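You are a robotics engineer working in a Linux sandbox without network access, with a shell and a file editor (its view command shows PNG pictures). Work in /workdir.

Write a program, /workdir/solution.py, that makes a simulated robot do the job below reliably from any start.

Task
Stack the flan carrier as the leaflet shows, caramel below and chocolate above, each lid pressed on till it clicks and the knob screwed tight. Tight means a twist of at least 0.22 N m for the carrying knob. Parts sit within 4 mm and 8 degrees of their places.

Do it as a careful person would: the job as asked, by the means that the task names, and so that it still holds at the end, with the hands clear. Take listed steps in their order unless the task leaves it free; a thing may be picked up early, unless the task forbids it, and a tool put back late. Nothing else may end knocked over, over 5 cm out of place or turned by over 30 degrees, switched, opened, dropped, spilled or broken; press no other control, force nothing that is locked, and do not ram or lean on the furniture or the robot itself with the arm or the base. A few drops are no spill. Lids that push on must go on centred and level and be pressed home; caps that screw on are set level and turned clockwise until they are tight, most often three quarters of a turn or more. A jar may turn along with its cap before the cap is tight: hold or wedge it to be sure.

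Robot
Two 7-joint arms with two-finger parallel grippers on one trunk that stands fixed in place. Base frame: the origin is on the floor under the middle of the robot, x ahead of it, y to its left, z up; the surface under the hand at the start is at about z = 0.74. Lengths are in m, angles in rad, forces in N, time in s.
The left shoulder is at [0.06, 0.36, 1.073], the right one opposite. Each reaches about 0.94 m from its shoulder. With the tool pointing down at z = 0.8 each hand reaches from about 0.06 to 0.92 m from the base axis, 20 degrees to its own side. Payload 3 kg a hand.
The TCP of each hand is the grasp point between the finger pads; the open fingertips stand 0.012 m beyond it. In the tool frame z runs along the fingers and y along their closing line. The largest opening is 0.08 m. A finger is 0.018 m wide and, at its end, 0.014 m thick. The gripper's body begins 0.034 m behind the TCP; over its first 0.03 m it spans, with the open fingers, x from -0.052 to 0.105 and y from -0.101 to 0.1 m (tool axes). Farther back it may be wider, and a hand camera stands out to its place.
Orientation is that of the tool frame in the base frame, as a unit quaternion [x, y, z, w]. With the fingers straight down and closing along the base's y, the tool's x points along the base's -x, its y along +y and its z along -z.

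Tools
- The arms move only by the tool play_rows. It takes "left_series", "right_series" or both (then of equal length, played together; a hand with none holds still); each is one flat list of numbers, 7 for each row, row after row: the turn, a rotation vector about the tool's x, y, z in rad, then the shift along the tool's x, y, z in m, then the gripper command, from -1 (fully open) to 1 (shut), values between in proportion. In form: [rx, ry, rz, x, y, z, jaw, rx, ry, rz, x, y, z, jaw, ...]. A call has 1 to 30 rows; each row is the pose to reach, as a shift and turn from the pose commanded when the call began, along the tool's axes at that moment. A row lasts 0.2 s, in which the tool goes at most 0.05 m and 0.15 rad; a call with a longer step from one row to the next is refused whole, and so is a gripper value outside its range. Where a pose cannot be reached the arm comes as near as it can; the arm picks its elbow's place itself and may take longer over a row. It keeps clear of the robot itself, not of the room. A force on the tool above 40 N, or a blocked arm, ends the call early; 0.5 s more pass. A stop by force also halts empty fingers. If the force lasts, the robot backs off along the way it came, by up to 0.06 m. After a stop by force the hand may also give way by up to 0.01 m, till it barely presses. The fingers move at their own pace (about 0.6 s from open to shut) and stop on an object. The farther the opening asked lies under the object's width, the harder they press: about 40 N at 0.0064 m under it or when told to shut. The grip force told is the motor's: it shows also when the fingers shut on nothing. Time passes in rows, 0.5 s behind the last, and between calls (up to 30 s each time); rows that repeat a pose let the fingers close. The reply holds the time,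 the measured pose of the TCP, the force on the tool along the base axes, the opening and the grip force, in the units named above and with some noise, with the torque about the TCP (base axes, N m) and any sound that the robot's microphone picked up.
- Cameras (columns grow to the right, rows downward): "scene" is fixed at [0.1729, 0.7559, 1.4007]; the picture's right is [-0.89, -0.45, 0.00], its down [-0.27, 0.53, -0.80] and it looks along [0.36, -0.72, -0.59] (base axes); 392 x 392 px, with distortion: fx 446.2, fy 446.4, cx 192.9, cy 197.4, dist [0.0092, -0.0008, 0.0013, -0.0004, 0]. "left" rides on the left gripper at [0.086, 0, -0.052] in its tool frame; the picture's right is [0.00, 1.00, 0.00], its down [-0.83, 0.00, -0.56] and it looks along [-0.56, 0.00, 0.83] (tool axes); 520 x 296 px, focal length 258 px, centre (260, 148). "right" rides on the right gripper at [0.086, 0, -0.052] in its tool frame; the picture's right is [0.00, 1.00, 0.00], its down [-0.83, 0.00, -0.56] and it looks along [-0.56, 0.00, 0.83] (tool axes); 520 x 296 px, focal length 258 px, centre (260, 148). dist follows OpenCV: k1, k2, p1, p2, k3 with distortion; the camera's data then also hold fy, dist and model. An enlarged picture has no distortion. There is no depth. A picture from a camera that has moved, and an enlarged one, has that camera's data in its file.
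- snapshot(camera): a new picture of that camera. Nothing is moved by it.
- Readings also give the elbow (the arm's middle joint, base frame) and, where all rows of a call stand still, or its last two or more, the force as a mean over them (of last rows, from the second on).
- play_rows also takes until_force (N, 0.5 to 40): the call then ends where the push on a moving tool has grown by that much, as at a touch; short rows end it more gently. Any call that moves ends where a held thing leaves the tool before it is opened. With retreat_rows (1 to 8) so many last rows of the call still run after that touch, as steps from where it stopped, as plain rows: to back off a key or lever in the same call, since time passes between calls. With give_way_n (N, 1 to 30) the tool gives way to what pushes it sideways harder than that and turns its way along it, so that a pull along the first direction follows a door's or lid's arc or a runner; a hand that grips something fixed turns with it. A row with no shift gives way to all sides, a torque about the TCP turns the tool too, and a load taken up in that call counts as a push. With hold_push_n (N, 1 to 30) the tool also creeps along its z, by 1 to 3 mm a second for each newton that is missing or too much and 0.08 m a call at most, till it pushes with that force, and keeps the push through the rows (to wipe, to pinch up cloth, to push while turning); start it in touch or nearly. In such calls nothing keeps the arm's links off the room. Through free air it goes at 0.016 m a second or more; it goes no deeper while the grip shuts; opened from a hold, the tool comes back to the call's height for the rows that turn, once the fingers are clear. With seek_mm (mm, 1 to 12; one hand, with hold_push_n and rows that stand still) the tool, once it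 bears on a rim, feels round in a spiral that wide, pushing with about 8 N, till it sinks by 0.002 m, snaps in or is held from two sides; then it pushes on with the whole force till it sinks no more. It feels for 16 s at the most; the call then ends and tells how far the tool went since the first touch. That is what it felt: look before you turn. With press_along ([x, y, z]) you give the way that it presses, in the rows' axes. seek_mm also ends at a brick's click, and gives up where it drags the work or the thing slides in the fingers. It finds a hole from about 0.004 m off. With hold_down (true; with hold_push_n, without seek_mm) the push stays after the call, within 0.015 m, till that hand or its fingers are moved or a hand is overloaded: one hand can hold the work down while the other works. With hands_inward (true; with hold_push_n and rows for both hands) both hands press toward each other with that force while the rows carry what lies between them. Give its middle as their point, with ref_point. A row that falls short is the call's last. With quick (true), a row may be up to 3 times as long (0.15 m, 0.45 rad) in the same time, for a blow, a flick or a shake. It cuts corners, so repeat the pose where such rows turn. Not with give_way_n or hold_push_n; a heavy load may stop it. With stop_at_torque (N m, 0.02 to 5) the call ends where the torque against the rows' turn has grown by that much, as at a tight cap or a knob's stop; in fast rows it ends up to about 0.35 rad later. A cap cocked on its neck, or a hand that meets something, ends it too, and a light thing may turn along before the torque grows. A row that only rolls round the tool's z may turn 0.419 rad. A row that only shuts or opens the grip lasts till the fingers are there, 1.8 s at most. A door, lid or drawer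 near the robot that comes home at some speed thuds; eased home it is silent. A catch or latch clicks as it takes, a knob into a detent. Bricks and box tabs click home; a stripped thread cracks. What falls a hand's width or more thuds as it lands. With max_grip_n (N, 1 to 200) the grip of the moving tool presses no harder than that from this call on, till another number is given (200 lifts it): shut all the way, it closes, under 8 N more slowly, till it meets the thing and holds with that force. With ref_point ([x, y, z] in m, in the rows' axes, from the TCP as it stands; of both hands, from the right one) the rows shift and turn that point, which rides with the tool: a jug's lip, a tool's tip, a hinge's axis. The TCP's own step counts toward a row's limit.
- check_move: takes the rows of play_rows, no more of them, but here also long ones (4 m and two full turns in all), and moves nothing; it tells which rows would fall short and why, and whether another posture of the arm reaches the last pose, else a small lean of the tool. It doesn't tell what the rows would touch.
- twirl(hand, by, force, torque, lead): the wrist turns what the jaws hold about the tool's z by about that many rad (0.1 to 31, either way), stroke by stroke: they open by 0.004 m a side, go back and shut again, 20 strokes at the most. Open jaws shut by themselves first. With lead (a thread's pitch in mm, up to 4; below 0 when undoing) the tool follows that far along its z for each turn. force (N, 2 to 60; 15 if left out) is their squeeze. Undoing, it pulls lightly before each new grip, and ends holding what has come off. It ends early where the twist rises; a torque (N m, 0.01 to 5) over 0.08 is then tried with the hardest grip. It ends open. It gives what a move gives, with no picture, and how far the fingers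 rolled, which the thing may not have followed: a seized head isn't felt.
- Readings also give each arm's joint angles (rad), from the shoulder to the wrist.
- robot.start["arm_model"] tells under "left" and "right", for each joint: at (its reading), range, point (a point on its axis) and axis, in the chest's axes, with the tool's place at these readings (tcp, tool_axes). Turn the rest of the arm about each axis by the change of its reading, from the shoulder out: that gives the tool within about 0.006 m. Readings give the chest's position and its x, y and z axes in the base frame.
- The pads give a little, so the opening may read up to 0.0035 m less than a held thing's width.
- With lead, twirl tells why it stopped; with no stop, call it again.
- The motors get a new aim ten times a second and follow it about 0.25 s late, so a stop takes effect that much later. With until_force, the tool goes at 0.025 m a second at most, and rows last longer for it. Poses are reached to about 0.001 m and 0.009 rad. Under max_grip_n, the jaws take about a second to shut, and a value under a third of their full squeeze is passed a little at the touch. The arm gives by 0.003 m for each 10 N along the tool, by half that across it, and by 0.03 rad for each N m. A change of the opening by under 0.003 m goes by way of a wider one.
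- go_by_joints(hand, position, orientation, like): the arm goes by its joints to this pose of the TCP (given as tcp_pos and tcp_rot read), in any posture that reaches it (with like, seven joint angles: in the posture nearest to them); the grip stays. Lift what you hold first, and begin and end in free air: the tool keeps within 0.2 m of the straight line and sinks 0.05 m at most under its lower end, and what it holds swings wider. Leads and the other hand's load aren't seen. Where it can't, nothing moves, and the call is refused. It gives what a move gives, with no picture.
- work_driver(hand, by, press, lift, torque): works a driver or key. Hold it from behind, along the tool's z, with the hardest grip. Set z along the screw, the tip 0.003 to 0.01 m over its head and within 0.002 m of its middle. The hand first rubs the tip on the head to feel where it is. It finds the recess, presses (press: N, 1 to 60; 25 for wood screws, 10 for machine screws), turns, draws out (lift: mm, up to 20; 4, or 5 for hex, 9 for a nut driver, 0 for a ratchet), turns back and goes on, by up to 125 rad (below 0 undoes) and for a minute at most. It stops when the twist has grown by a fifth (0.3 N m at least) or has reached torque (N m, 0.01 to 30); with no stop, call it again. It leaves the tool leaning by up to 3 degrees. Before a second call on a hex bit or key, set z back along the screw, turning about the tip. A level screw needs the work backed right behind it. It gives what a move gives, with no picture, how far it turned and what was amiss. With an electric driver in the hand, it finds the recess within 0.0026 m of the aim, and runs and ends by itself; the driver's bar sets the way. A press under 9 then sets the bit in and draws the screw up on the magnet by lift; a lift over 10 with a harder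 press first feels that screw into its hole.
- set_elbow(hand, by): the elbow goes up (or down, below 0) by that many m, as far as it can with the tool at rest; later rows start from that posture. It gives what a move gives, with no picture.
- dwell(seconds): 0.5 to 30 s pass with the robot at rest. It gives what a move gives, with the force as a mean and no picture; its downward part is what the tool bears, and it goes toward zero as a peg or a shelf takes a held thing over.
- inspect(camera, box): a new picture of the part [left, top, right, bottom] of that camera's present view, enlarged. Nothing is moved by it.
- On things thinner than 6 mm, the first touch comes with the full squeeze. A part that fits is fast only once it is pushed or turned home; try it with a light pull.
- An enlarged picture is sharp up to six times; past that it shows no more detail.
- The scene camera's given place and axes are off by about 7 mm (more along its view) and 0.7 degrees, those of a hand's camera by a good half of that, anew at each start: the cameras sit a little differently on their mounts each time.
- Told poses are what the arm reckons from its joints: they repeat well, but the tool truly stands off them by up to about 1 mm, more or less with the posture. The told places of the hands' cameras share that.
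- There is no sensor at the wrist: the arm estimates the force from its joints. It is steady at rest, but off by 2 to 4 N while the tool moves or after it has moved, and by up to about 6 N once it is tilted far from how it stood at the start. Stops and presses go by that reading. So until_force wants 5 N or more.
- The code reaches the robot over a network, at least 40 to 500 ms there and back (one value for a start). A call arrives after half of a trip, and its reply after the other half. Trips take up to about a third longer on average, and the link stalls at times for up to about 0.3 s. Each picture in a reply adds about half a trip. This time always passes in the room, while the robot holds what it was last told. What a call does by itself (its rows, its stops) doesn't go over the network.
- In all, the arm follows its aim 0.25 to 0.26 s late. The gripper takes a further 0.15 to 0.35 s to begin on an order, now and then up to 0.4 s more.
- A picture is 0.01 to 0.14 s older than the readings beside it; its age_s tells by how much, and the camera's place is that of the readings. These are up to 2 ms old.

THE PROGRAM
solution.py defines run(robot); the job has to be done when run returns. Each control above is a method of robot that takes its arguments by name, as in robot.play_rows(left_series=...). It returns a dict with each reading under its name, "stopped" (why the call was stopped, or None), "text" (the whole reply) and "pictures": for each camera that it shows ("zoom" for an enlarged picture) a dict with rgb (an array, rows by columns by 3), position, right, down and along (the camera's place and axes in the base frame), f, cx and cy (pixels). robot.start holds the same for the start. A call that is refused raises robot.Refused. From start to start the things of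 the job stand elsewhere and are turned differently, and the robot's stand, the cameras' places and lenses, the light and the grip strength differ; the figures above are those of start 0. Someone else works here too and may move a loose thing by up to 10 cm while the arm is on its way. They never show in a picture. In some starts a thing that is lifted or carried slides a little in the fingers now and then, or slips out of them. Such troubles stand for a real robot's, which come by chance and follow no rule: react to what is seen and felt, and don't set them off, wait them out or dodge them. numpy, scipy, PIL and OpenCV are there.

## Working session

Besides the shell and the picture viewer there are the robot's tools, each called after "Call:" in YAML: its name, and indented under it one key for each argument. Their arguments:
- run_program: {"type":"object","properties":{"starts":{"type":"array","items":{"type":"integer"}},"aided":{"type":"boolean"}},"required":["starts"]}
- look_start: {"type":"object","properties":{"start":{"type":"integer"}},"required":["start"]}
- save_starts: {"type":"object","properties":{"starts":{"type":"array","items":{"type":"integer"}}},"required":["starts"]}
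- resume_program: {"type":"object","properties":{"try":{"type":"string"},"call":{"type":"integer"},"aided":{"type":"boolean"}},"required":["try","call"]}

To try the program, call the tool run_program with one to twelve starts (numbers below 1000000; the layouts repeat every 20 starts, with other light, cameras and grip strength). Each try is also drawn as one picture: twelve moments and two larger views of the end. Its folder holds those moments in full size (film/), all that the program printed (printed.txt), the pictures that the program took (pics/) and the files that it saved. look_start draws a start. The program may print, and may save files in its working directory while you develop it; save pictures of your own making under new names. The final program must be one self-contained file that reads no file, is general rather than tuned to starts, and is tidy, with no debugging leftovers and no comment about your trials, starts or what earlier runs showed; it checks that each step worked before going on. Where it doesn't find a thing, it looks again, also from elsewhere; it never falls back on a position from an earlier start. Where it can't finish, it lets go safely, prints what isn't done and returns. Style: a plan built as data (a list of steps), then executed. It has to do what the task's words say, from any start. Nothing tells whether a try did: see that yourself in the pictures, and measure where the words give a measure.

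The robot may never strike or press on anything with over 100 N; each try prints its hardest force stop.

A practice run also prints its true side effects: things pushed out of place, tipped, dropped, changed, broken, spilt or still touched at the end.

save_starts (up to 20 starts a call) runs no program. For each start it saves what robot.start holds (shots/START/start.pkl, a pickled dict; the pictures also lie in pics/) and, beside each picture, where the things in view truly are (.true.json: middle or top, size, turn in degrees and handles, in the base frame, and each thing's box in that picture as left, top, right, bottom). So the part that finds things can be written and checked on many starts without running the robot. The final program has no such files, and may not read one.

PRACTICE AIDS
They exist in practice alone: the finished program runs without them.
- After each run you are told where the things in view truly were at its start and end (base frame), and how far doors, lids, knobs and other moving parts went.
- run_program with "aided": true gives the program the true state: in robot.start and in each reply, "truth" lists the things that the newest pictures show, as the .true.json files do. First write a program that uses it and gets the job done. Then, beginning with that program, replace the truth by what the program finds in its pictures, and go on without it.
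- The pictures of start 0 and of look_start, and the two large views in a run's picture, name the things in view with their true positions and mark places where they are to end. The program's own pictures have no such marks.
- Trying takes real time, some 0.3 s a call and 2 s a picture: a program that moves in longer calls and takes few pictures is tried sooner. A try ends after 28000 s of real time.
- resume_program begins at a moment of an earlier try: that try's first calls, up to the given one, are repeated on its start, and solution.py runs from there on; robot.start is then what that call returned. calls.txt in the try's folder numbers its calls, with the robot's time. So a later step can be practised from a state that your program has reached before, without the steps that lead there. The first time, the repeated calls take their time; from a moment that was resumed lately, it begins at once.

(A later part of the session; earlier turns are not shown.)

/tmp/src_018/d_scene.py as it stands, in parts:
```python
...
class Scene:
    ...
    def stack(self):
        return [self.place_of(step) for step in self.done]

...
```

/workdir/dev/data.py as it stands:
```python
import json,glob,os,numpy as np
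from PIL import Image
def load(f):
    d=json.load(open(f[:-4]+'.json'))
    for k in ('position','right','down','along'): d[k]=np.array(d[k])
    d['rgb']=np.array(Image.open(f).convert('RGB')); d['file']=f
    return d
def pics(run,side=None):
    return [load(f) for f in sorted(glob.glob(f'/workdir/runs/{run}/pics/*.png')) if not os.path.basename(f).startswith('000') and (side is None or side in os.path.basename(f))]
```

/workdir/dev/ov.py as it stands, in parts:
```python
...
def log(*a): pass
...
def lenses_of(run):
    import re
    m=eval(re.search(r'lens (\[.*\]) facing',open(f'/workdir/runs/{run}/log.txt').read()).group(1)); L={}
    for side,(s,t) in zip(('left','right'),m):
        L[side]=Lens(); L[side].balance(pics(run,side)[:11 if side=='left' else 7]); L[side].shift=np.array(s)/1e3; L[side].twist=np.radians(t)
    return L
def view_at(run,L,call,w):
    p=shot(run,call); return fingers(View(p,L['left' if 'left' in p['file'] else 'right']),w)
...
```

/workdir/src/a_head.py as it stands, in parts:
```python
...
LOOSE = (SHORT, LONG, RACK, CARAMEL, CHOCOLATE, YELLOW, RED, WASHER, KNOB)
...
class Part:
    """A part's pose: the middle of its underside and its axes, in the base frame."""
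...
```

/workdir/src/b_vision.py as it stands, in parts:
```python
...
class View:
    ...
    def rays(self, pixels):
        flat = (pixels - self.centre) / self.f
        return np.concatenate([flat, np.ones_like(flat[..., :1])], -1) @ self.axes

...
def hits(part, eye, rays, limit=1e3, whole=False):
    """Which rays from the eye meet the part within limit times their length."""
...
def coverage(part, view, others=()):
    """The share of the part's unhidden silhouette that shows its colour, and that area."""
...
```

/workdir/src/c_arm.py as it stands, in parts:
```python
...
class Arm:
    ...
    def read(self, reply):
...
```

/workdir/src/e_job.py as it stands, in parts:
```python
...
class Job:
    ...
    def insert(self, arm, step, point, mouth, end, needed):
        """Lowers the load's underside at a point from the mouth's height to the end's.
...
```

```bash
cd /workdir; cat > dev/t_col.py <<'E'
import sys,re; sys.path.insert(0,'/workdir/dev')
exec(open('/workdir/dev/ov.py').read())
K={k.name:k for k in LOOSE}; res={}
for run in sys.argv[1:]:
    L=lenses_of(run)
    for l in open(f'/workdir/runs/{run}/log.txt'):
        m=re.match(r'\[(\d+) .*?\] +(hover|confirm|seen) ([a-z ]+)@([-\d.,]+) s([\d.]+)',l)
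        if not m or float(m.group(5))<0.8 or m.group(3)=='rack': continue
        p=[float(x) for x in m.group(4).split(',')]; p=np.array(p+[0.74]*(3-len(p))); part=Part(K[m.group(3)],p)
        v=view_at(run,L,int(m.group(1)),0.06); u,w=np.meshgrid(np.arange(0,520,2),np.arange(0,296,2)); px=np.stack([u,w],-1).reshape(-1,2)
        ins=hits(part,v.eye,v.rays(px.astype(float))).reshape(u.shape); ins=ndimage.binary_erosion(ins)
        if ins.sum()<20: continue
        h,s,val=[a[::2,::2][ins] for a in v.hsv]
        res.setdefault(part.kind.name,[]).append((coverage(part,v)[0],run[4:],int(m.group(1)),np.percentile(h,(15,50,85)).round(),np.percentile(s,(15,50,85)).round(2),np.percentile(val,(15,50,85)).round(2)))
for k,r in res.items():
    r.sort(key=lambda x:x[0]); a=np.array([np.r_[x[3][1],x[4][1],x[5][1]] for x in r]); print(k,len(r),'median range',a.min(0),a.max(0))
    for x in r[:4]:
        if x[0]<0.85: print('   ',round(float(x[0]),2),*x[1:])
E
python dev/t_col.py 018_start{1,2,4,14,17,19}
```

```text
short spacer 12 median range [40.    0.07  0.28] [2.29e+02 2.10e-01 4.80e-01]
    0.5 start1 61 [225. 229. 244.] [0.08 0.17 0.28] [0.32 0.48 0.64]
    0.72 start19 57 [224. 227. 234.] [0.06 0.18 0.28] [0.24 0.38 0.52]
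    0.73 start1 63 [ 33. 227. 242.] [0.05 0.13 0.24] [0.26 0.38 0.54]
    0.73 start4 60 [ 40. 225. 232.] [0.06 0.16 0.28] [0.26 0.39 0.51]
caramel cup 45 median range [32.    0.75  0.78] [35.    0.88  1.06]
yellow lid 38 median range [40.    0.56  0.91] [46.    0.95  1.29]
long spacer 10 median range [41.    0.07  0.27] [106.     0.33   0.39]
    0.55 start1 273 [ 34.  42. 230.] [0.13 0.31 0.41] [0.3  0.39 0.7 ]
    0.65 start4 330 [ 37.  43. 227.] [0.14 0.32 0.43] [0.28 0.35 0.57]
    0.67 start17 217 [ 36.  41. 229.] [0.16 0.33 0.43] [0.26 0.33 0.6 ]
    0.81 start1 258 [ 31.  71. 230.] [0.07 0.19 0.23] [0.26 0.32 0.54]
chocolate cup 53 median range [-5.    0.3   0.27] [19.    0.63  0.43]
red lid 21 median range [-17.     0.43   0.73] [8.   0.82 0.94]
    0.6 start2 352 [-32. -17.  -5.] [0.32 0.43 0.56] [0.76 0.87 0.95]
    0.61 start4 435 [-37. -17.  -7.] [0.35 0.5  0.58] [0.8  0.94 1.02]
    0.66 start14 419 [-27. -13.  -5.] [0.35 0.48 0.6 ] [0.74 0.87 0.96]
    0.67 start2 305 [-30. -15.  -5.] [0.34 0.46 0.56] [0.74 0.86 0.9 ]
washer 7 median range [112.     0.34   0.63] [173.     0.46   0.72]
    0.39 start4 508 [100. 173. 193.] [0.24 0.34 0.39] [0.58 0.72 0.83]
    0.75 start14 436 [100. 145. 160.] [0.19 0.38 0.43] [0.58 0.66 0.77]
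    0.76 start2 367 [ 82. 141. 159.] [0.22 0.36 0.4 ] [0.54 0.63 0.75]
    0.77 start4 510 [ 50. 149. 165.] [0.23 0.39 0.42] [0.55 0.67 0.73]
```

```bash
cd /workdir && wc -l src/*.py && cat src/a_head.py src/b_vision.py
```

```text
  126 src/a_head.py
  439 src/b_vision.py
  199 src/c_arm.py
  330 src/d_scene.py
  358 src/e_job.py
 1452 total
"""Stacks the flan carrier: spacers, racks, cups, lids, washer and carrying knob.

The hand cameras survey the table and are calibrated on what they see. Each part is
found again just before it is gripped, measured in the fingers, set on its measured
place under a force guard, and looked at before the next step begins.
"""
import math
from dataclasses import dataclass, field, replace
from functools import cached_property
from typing import Optional

import cv2
import numpy as np
from scipy import ndimage
from scipy.optimize import least_squares
from scipy.spatial.transform import Rotation

TABLE = 0.74
TAU = 2 * math.pi
UP = np.array([0.0, 0.0, 1.0])
DOWN = np.diag([-1.0, 1.0, -1.0])
rad = math.radians


# ---------------------------------------------------------------- the parts

@dataclass(frozen=True)
class Kind:
    """A part as upright cylinders (radius, bottom, top), with where it is gripped."""
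    name: str
    colour: str
    count: int
    drums: tuple
    radius: float
    height: float
    grip_height: float = 0.0
    grip_width: float = 0.0


RING_OFFSET = 0.048
RING = (0.0286, 0.0241, 0.0016, 0.0038)
CUP_DRUMS = ((0.0247, 0.0406, 0.0395),)
LID_DRUMS = ((0.0292, 0.001, 0.0073), (0.0076, 0.009, 0.022))
KNOB_DRUMS = ((0.0115, 0.0005, 0.02), (0.0075, 0.02, 0.04), (0.0175, 0.04, 0.053))

BASE = Kind("base", "steel", 1, ((0.0757, 0.0075, 0.008), (0.0035, 0.008, 0.136)), 0.076, 0.137)
SHORT = Kind("short spacer", "black", 1, ((0.0096, 0.0004, 0.0197),), 0.01, 0.02, 0.018, 0.02)
LONG = Kind("long spacer", "black", 1, ((0.0096, 0.0, 0.039),), 0.01, 0.04, 0.036, 0.02)
RACK = Kind("rack", "blue", 2, ((0.0105, 0.0005, 0.0217),), 0.077, 0.022, 0.02, 0.022)
CARAMEL = Kind("caramel cup", "caramel", 3, CUP_DRUMS, 0.027, 0.04, 0.037, 0.054)
CHOCOLATE = Kind("chocolate cup", "chocolate", 3, CUP_DRUMS, 0.027, 0.04, 0.037, 0.054)
YELLOW = Kind("yellow lid", "yellow", 3, LID_DRUMS, 0.03, 0.023, 0.023, 0.016)
RED = Kind("red lid", "red", 3, LID_DRUMS, 0.03, 0.023, 0.023, 0.016)
WASHER = Kind("washer", "green", 1, ((0.0132, 0.0, 0.0075),), 0.014, 0.008, 0.0138, 0.028)
KNOB = Kind("knob", "black", 1, KNOB_DRUMS, 0.019, 0.054, 0.0495, 0.037)
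FINGER = Kind("finger", "black", 2, ((0.0105, 0.0, 0.06),), 0.0105, 0.06)
LOOSE = (SHORT, LONG, RACK, CARAMEL, CHOCOLATE, YELLOW, RED, WASHER, KNOB)


@dataclass(eq=False)
class Part:
    """A part's pose: the middle of its underside and its axes, in the base frame."""
    kind: Kind
    pos: np.ndarray
    rot: np.ndarray = field(default_factory=lambda: np.eye(3))
    score: float = 0.0

    @property
    def yaw(self):
        return math.atan2(self.rot[1, 0], self.rot[0, 0])

    @property
    def tilt(self):
        return math.acos(min(1.0, self.rot[2, 2]))

    @property
    def middle(self):
        return self.pos + self.rot[:, 2] * (self.kind.drums[0][1] + self.kind.drums[-1][2]) / 2

    def follow(self, old, new):
        """This part after the frame that it rides on has gone from old to new."""
        change = new.rot @ old.rot.T
        return replace(self, pos=new.pos + change @ (self.pos - old.pos), rot=change @ self.rot)


class Trouble(Exception):
    """An attempt at a step did not work."""


class FellShort(Trouble):
    """A hand did not get where it was sent."""


def best(parts):
    return max(parts, key=lambda part: part.score)


def turn(vector):
    return Rotation.from_rotvec(vector).as_matrix()


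def spin(yaw):
    return turn([0.0, 0.0, yaw])


def heading(angle):
    return np.array([math.cos(angle), math.sin(angle), 0.0])


def wrap(angle, period=TAU):
    return (angle + period / 2) % period - period / 2


def gap(a, b):
    """Distance of two points seen from above."""
    return math.hypot(a[0] - b[0], a[1] - b[1])


def at_height(point, z):
    return np.array([point[0], point[1], z])


def circle(radius, count):
    angles = np.linspace(0, TAU, count, endpoint=False)
    return radius * np.stack([np.cos(angles), np.sin(angles), 0 * angles], 1)

# ---------------------------------------------------------------- pictures

# Per colour: hue range, least saturation, brightness range (1 is the table's), and
# the mix of red, green and blue that falls off across the part's outline.
COLOURS = {
    "red": ((-22, 18), 0.35, (0.47, 9), (1, -1, 0)),
    "caramel": ((22, 39), 0.5, (0.45, 9), (1, 0, -1)),
    "yellow": ((36, 60), 0.36, (0.45, 9), (0.5, 0.5, -1)),
    "green": ((75, 175), 0.2, (0.2, 9), (-0.5, 1, -0.5)),
    "blue": ((205, 250), 0.3, (0.2, 1.45), (-0.7, -0.3, 1)),
    "chocolate": ((-45, 30), 0.17, (0, 0.6), (-0.2, -0.4, -0.4)),
    "black": ((-60, 300), 0.0, (0, 0.55), (-0.33, -0.33, -0.33)),
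}


class Lens:
    """What has been learnt about one hand camera: its colour cast and its mounting."""

    def __init__(self):
        self.white = None
        self.shift = np.zeros(3)
        self.twist = np.zeros(3)

    def balance(self, pictures):
        """Takes the commonest light colour, the table's, as white."""
        pixels = np.concatenate([p["rgb"][40:200:4, 120:400:4].reshape(-1, 3) for p in pictures])
        light = pixels.mean(1)
        low, high = np.percentile(light, (50, 90))
        self.white = np.median(pixels[(light >= low) & (light <= high)], 0)


def camera_of(picture):
    """The camera's place, and its axes as rows, as the robot tells them."""
    axes = np.array([picture["right"], picture["down"], picture["along"]], float)
    return np.array(picture["position"], float), Rotation.from_matrix(axes).as_matrix()


class View:
    """One picture with its camera and the fingers that stand in it."""

    def __init__(self, picture, lens, fingers=()):
        self.lens, self.fingers = lens, fingers
        self.rgb = (picture["rgb"] / lens.white).astype(np.float32)
        self.height, self.width = self.rgb.shape[:2]
        self.told_eye, self.told_axes = camera_of(picture)
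        self.f = float(picture["f"])
        self.centre = np.array([picture["cx"], picture["cy"]], float) - 0.5
        self.masks = {}
        self.remount()

    def remount(self):
        self.eye = self.told_eye + self.lens.shift @ self.told_axes
        self.axes = turn(self.lens.twist) @ self.told_axes

    def project(self, points):
        local = (points - self.eye) @ self.axes.T
        return self.centre + self.f * local[..., :2] / np.maximum(local[..., 2:], 1e-3)

    def rays(self, pixels):
        flat = (pixels - self.centre) / self.f
        return np.concatenate([flat, np.ones_like(flat[..., :1])], -1) @ self.axes

    def on_level(self, pixel, z):
        ray = self.rays(np.asarray(pixel, float))
        return self.eye + ray * (z - self.eye[2]) / min(ray[2], -1e-3)

    def scale(self, point):
        """Pixels per metre at a point."""
        return self.f / max((point - self.eye) @ self.axes[2], 0.02)

    def inside(self, pixels, border=2):
        return ((pixels >= border) & (pixels < [self.width - border, self.height - border])).all(-1)

    def sample(self, image, pixels):
        return cv2.remap(image, pixels.astype(np.float32), None, cv2.INTER_LINEAR,
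                         borderMode=cv2.BORDER_REPLICATE)

    @cached_property
    def hsv(self):
        """Hue, saturation and brightness, with shadows wider than a part evened out."""
        hue, saturation, value = cv2.split(
            cv2.cvtColor(cv2.GaussianBlur(self.rgb, (0, 0), 0.7), cv2.COLOR_RGB2HSV))
        size = int(np.clip(0.085 * self.scale(self.on_level(self.centre, TABLE + 0.06)), 45, 181))
        shade = cv2.morphologyEx(value, cv2.MORPH_CLOSE, np.ones((size, size)))
        return (hue + 60) % 360 - 60, saturation, value / cv2.blur(shade, (15, 15)).clip(0.6, 1.0)

    def mask(self, colour):
        if colour not in self.masks:
            hue, saturation, value = self.hsv
            hues, least, values, _ = COLOURS[colour]
            found = ((hue >= hues[0]) & (hue <= hues[1]) & (saturation >= least)
                     & (value >= values[0]) & (value <= values[1]))
            if colour == "black":
                found &= saturation * value < 0.14
            self.masks[colour] = found.astype(np.float32)
        return self.masks[colour]


# ---------------------------------------------------------------- fitting outlines

def solids(kind, whole=False):
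    """A part's bodies as (centre, outer radius, inner radius, bottom, top).

    A cup is known by its flan alone; whole asks for the steel round it too.
    """
    if whole and kind.drums is CUP_DRUMS:
        return [(np.zeros(3), kind.radius, 0.0, 0.0, kind.height)]
    bodies = [(np.zeros(3), r, 0.0, low, high) for r, low, high in kind.drums]
    if kind is RACK:
        bodies += [(centre, *RING) for centre in circle(RING_OFFSET, 3)]
    return bodies


def hits(part, eye, rays, limit=1e3, whole=False):
    """Which rays from the eye meet the part within limit times their length."""
    start, rays = (eye - part.pos) @ part.rot, rays @ part.rot
    fall = np.where(np.abs(rays[:, 2]) < 1e-6, 1e-6, rays[:, 2])
    met = np.zeros(len(rays), bool)
    for centre, outer, inner, low, high in solids(part.kind, whole):
        enter, leave = np.sort([(z - start[2]) / fall for z in (low, high)], 0).clip(0, limit)
        a, b = [(start - centre)[:2] + rays[:, :2] * t[:, None] for t in (enter, leave)]
        share = np.clip(-(a * (b - a)).sum(1) / (((b - a) ** 2).sum(1) + 1e-12), 0, 1)
        nearest = np.linalg.norm(a + (b - a) * share[:, None], axis=1)
        farthest = np.maximum(np.linalg.norm(a, axis=1), np.linalg.norm(b, axis=1))
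        met |= (enter < leave) & (nearest < outer) & (farthest > inner)
    return met


def outline(part, view, others=()):
    """The points of a part's silhouette that nothing hides, their pixels and outward normals."""
    eye = (view.eye - part.pos) @ part.rot
    points, outward, along = [], [], []
    for centre, outer, inner, low, high in solids(part.kind):
        to_eye = eye - centre
        bearing = math.atan2(to_eye[1], to_eye[0])
        half = math.acos(min(1.0, outer / max(math.hypot(*to_eye[:2]), 1e-6)))
        angles = np.linspace(-math.pi, math.pi, int(24 + outer * 1200), endpoint=False)
        radial = np.stack([np.cos(bearing + angles), np.sin(bearing + angles), 0 * angles], 1)
        rims = [(outer, 1, np.where(np.abs(angles) < half, low, high))]
        if inner:
            rims.append((inner, -1, np.where(np.abs(angles) < half, high, low)))
        for radius, sign, z in rims:
            points.append(centre + radius * radial + np.outer(z, UP))
            outward.append(sign * radial)
            along.append(np.cross(UP, radial))
        z = np.arange(low + 0.0015, high - 0.001, 0.002)
        for side in (-half, half) if half > 0.3 else ():
            points.append(centre + outer * heading(bearing + side) + np.outer(z, UP))
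            outward.append(np.tile(heading(bearing + side), (len(z), 1)))
            along.append(np.tile(UP, (len(z), 1)))
    points, outward, along = (np.concatenate(v) @ part.rot.T for v in (points, outward, along))
    points += part.pos
    pixels = view.project(points)
    tangent, out = [view.project(points + 1e-4 * d) - pixels for d in (along, outward)]
    normals = tangent[:, ::-1] * [1, -1] / (np.linalg.norm(tangent, axis=1)[:, None] + 1e-12)
    normals *= np.sign((normals * out).sum(1))[:, None]
    keep = view.inside(pixels)
    beside = view.rays(pixels + normals * 0.0008 * view.scale(part.pos))
    single = part.kind is BASE or len(solids(part.kind)) == 1
    for body in view.fingers if single else (part, *view.fingers):
        keep &= ~hits(body, view.eye, beside)
    for other in others:
        if other.kind is not part.kind or np.linalg.norm(other.pos - part.pos) > 0.02:
            keep &= ~hits(other, view.eye, points - view.eye, 0.99, True)
    return points[keep], pixels[keep], normals[keep]


def find_edges(view, colour, pixels, normals, reach):
    """Per outline point, how far along its normal the edge lies, and whether there is one."""
    steps = np.arange(-reach - 2, reach + 2.01, 0.5)
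    across = normals[:, ::-1] * [1, -1]
    lines = pixels[:, None] + steps[None, :, None] * normals[:, None]
    left, middle, right = (view.sample(view.rgb, lines + k * across[:, None]) for k in (-1, 0, 1))
    profile = (left + middle + right) / 3
    if colour not in ("steel", "black", "chocolate"):
        profile /= profile.mean(2, keepdims=True) * 0.8 + 0.2
    slope = ndimage.gaussian_filter1d(profile, 1.6, axis=1, order=1) * 2
    favour = np.exp(-0.5 * (steps / reach) ** 2) * (np.abs(steps) <= reach)
    if colour == "steel":
        crossing = ndimage.gaussian_filter1d(left - right, 1.6, axis=1)
        strength = np.linalg.norm(slope, axis=2) - np.linalg.norm(crossing, axis=2)
        least = 0.015
    else:
        strength, least = -slope @ np.array(COLOURS[colour][3]), 0.02
        favour = favour * (0.15 + view.sample(view.mask(colour), lines - 2 * normals[:, None]))
    found = np.argmax(strength * favour, 1).clip(1, len(steps) - 2)
    rows = np.arange(len(found))
    for _ in range(3):
        rise = strength[rows, found + 1] - strength[rows, found - 1]
        peak = strength[rows, found] >= np.maximum(strength[rows, found + 1], strength[rows, found - 1])
        found = np.where(peak, found, found + np.sign(rise).astype(int)).clip(1, len(steps) - 2)
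    inner, top, outer = (strength[rows, found + k] for k in (-1, 0, 1))
    offset = steps[found] + 0.25 * (inner - outer) / np.minimum(inner - 2 * top + outer, -1e-9)
    return offset, (top > least) & (top >= inner) & (top >= outer)


def fit(part, views, freedom="xy", reaches=(0.006, 0.003, 0.0012), riders=(), others=()):
    """Moves a part till its outline lies on the edges in the views.

    freedom names what may change: shifts x, y, z and turns a, b, c about those axes.
    Riders move with the part and are fitted too; others only hide it. The outline
    may swell or shrink a little, as blur and light make it seem to.
    Edges are sought within each reach in turn. The score is the share of the outline
    that edges confirm to within half the last reach.
    """
    free = ["xyzabc".index(letter) for letter in freedom]
    first = part
    for reach in reaches:
        group = [part] + [rider.follow(first, part) for rider in riders]
        found, total = [], 0
        for view in views:
            for member in group:
                points, pixels, normals = outline(member, view, [*group, *others])
                if len(points):
                    scale = view.scale(member.middle)
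                    offset, good = find_edges(view, member.kind.colour, pixels, normals,
                                              max(reach * scale, 3.0))
                    edges = pixels + offset[:, None] * normals
                    found.append((view, points[good] - part.pos, edges[good], normals[good],
                                  max(reaches[-1] / 4 * scale, 0.5)))
                    total += len(points)
        if sum(len(entry[1]) for entry in found) < 8:
            return replace(part, score=0.0)

        def motion(values):
            change = np.zeros(6)
            change[free] = values[1:]
            return part.pos + change[:3] / 1000, turn(change[3:] / 30)

        def misses(values):
            pos, rot = motion(values)
            swell = 1.5 * math.tanh(values[0])
            return np.concatenate([np.full(6, values[0] / 2)] + [
                ((view.project(pos + points @ rot.T) - edges) * normals).sum(1) / noise + swell
                for view, points, edges, normals, noise in found])

        result = least_squares(misses, np.zeros(1 + len(free)), loss="cauchy",
                               f_scale=max(1.0, reach * 500), max_nfev=15, ftol=1e-4)
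        pos, rot = motion(result.x)
        part = Part(part.kind, pos, rot @ part.rot, np.sum(np.abs(result.fun[6:]) < 2) / total)
    return part


def coverage(part, view, others=()):
    """The share of the part's unhidden silhouette that shows its colour, and that area."""
    _, pixels, _ = outline(part, view)
    if len(pixels) < 8:
        return 0.0, 0.0
    low, high = pixels.min(0), pixels.max(0)
    grid = np.stack(np.meshgrid(*np.linspace(low, high, 40).T), -1)
    rays = view.rays(grid.reshape(-1, 2)) * view.f / view.scale(part.middle)
    within = hits(part, view.eye, rays)
    for other in (*others, *view.fingers):
        within &= ~hits(other, view.eye, rays, 0.9, True)
    if not within.any():
        return 0.0, 0.0
    shown = view.sample(view.mask(part.kind.colour), grid).ravel()[within].mean()
    return shown, within.mean() * np.prod(high - low)


def convincing(part, view, others=()):
    """Whether outline and colour together bear out a fitted part."""
    shown = coverage(part, view, others)[0]
    log("   seen", part, f"cover {shown:.2f}")  #D
    return min(part.score, shown) > 0.3 and part.score + shown > 1.1


def peaks(votes):
    """The indices of the few highest summits of a map."""
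    summits = votes == ndimage.maximum_filter(votes, 7)
    return [tuple(index) for index in np.argwhere(summits)[np.argsort(-votes[summits])[:4]]]


def level_grid(centre, span, cell):
    steps = np.arange(-span, span + cell / 2, cell)
    x, y = np.meshgrid(steps, steps)
    return centre + np.stack([x, y, 0 * x], -1)


def rack_matches(rack, view, riders=(), span=0.0):
    """Poses within span of a rack in which it and its riders lie best on their colours."""
    grid = level_grid(rack.pos, span, 0.005)
    turns = [spin(rad(angle)) for angle in range(0, 360 if riders else 120, 4)]
    votes = np.zeros((len(turns), *grid.shape[:2]))
    for part in (rack, *riders):
        marks = np.concatenate([centre + circle(outer - 0.0025, 16) + high * UP
                                for centre, outer, _, _, high in solids(part.kind)])
        marks = part.pos - rack.pos + marks @ part.rot.T
        mask = cv2.GaussianBlur(view.mask(part.kind.colour), (0, 0), 0.003 * view.scale(part.pos))
        for vote, rot in zip(votes, turns):
            pixels = view.project(grid.reshape(-1, 1, 3) + marks @ rot.T)
            vote += view.sample(mask, pixels).sum(1).reshape(vote.shape)
    return [Part(RACK, grid[index], turns[votes.argmax(0)[index]] @ rack.rot)
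            for index in peaks(votes.max(0))]


def detect(view, kind, z=TABLE):
    """All parts of one kind that stand upright at height z in a view."""
    found = []
    count, _, stats, centres = cv2.connectedComponentsWithStats(
        (view.mask(kind.colour) > 0).astype(np.uint8))
    for label in range(1, count):
        area = stats[label, cv2.CC_STAT_AREA]
        if area < 20:
            continue
        part = Part(kind, np.zeros(3))
        part.pos = at_height(view.on_level(centres[label], z + part.middle[2]), z)
        if gap(part.pos, view.eye) > 0.8:
            continue
        rough = area / view.scale(part.pos) ** 2 / (kind.radius * (kind.radius + kind.height / 2))
        if not (0.1 if kind is RACK else 0.5) < rough < 6:
            continue
        if kind is RACK:
            part = rack_matches(part, view)[0]
        if not 0.5 < area / (coverage(part, view)[1] + 1) < 1.8:
            continue
        part = fit(part, [view], "xyc" if kind is RACK else "xy")
        shown, expected = coverage(part, view)
        part.score *= shown * min(1.0, 1.25 * expected / area)
        if part.score > 0.4 and view.inside(view.project(part.middle), 6):
            found.append(part)
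    return found


def plate_map(view, grid):
    """How well a circle of the base plate's size fits round each point of a level grid."""
    cell = gap(grid[0, 0], grid[0, 1])
    pixels = view.project(grid)
    image = cv2.GaussianBlur(view.sample(view.rgb, pixels), (0, 0), 0.8)
    slope = cv2.Sobel(image, cv2.CV_32F, 1, 0) + 1j * cv2.Sobel(image, cv2.CV_32F, 0, 1)
    square = (slope ** 2).sum(2)
    square *= view.inside(pixels, 4) / (np.abs(square) + 0.05)
    span = np.arange(-int(BASE.radius / cell) - 3, int(BASE.radius / cell) + 4) * cell
    offset = span[None] + 1j * span[:, None]
    ring = np.exp(-0.5 * ((np.abs(offset) - BASE.radius) / cell) ** 2)
    ring = ring / ring.sum() * np.exp(2j * np.angle(offset))
    return sum(cv2.filter2D(np.float32(a), -1, np.float32(b), borderType=cv2.BORDER_CONSTANT)
               for a, b in ((square.real, ring.real), (square.imag, ring.imag)))


def plate_matches(views, around, span):
    """The likeliest places of the bare base within span of a point."""
    grid = level_grid(at_height(around, TABLE + 0.008), span + BASE.radius, 0.0025)
    votes = sum(np.maximum(plate_map(view, grid), 0) ** 2 for view in views)
    return [Part(BASE, at_height(grid[index], TABLE)) for index in peaks(ndimage.gaussian_filter(votes, 1))]


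def gather(views, kinds):
    """Joins the sightings of all views into parts; returns each with its sightings."""
    groups = []
    for view in views:
        for kind in kinds:
            for part in detect(view, kind):
                for group in groups:
                    if group[0][1].kind is kind and gap(group[0][1].pos, part.pos) < 0.02:
                        group.append((view, part))
                        break
                else:
                    groups.append([(view, part)])
    joined = []
    for group in groups:
        centre = np.median([part.pos for _, part in group], 0)
        group = [(view, part) for view, part in group if gap(part.pos, centre) < 0.014]
        if group:
            weight = sum(part.score ** 3 for _, part in group)
            joined.append((replace(best(part for _, part in group), pos=centre, score=weight), group))
    joined.sort(key=lambda entry: -entry[0].score)
    kept = []
    for part, group in joined:
        if all(gap(part.pos, other.pos) > 0.03 for other, _ in kept):
            kept.append((part, group))
    return kept


def calibrate(lenses, sightings):
    """Finds how the cameras sit on their mounts from parts seen in several views."""
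    sightings = [group for group in sightings if len(group) > 2]
    views = list({id(view): view for group in sightings for view, _ in group}.values())
    for _ in range(2):
        seen = [(views.index(view), n, part.middle[2], *view.project(part.middle))
                for n, group in enumerate(sightings) for view, part in group]
        seen = np.array(seen)
        which, spot = seen[:, 0].astype(int), seen[:, 1].astype(int)

        def misses(values):
            for lens, mount in zip(lenses, values[:6 * len(lenses)].reshape(-1, 6)):
                lens.shift, lens.twist = mount[:3] / 1000, mount[3:] / 500
            points = np.c_[values[6 * len(lenses):].reshape(-1, 2)[spot] / 1000, seen[:, 2]]
            result = np.zeros((len(seen), 2))
            for n, view in enumerate(views):
                view.remount()
                result[which == n] = view.project(points[which == n]) - seen[which == n, 3:]
            return np.r_[result.ravel() / 0.5, values[:6 * len(lenses)] / 8]

        first = np.concatenate([np.r_[lens.shift * 1000, lens.twist * 500] for lens in lenses]
                               + [np.median([p.pos[:2] for _, p in group], 0) * 1000
                                  for group in sightings])
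        misses(least_squares(misses, first, loss="soft_l1", max_nfev=40).x)
        spots = [np.median([view.on_level(pixel, z) for view, z, pixel in
                            ((views[int(r[0])], r[2], r[3:]) for r in seen[spot == n])], 0)
                 for n in range(len(sightings))]
        sightings = [[(view, fit(Part(part.kind, at_height(centre, TABLE), part.rot), [view],
                                 "xyc" if part.kind is RACK else "xy", (0.004, 0.0015)))
                      for view, part in group] for centre, group in zip(spots, sightings)]


def stereo(first, second):
    """Points of whatever two views from side by side both show."""
    if (second.eye - first.eye) @ first.axes[0] < 0:
        first, second = second, first
    baseline = np.linalg.norm(second.eye - first.eye)
    right = (second.eye - first.eye) / baseline
    down = np.cross(first.axes[2], right)
    u, v = np.meshgrid(np.arange(-128, first.width + 128), np.arange(first.height))
    flat = (np.stack([u, v], -1) - first.centre) / first.f
    rays = flat @ [right, down] + np.cross(right, down)
    pixels = [view.project(view.eye + rays) for view in (first, second)]
    one, two = [(view.sample(view.rgb, grid) * 150).clip(0, 255).astype(np.uint8)
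                for view, grid in zip((first, second), pixels)]
    matcher = cv2.StereoSGBM_create(0, 128, 5, 600, 2400, 1, 0, 12, 60, 1)
    shift = matcher.compute(one, two) / 16
    back = matcher.compute(cv2.flip(two, 1), cv2.flip(one, 1))[:, ::-1] / 16
    match = (u + 128 - np.rint(shift).astype(int)).clip(0, u.shape[1] - 1)
    slope = cv2.Sobel(cv2.GaussianBlur(np.float32(one), (0, 0), 1), cv2.CV_32F, 1, 0)
    good = ((shift > 12) & (np.abs(back[v, match] - shift) < 1)
            & (np.linalg.norm(slope, axis=2) > 20)
            & first.inside(pixels[0], 4) & second.inside(pixels[1][v, match], 4))
    return first.eye + rays[good] * (first.f * baseline / shift[good])[:, None]


def standing(points, cell=0.008):
    """Thins stereo points to one per cell, keeping only what rises from the table."""
    corner = np.array([0.1, -1.0, TABLE + 0.022])
    counts, _ = np.histogramdd((points - corner) / cell,
                               [np.arange(n + 1) for n in (140, 250, 42)])
    filled = counts >= 3
    labels, _ = ndimage.label(ndimage.binary_dilation(filled, iterations=2))
    return corner + (np.argwhere(filled & np.isin(labels, labels[:, :, :3])) + 0.5) * cell
```

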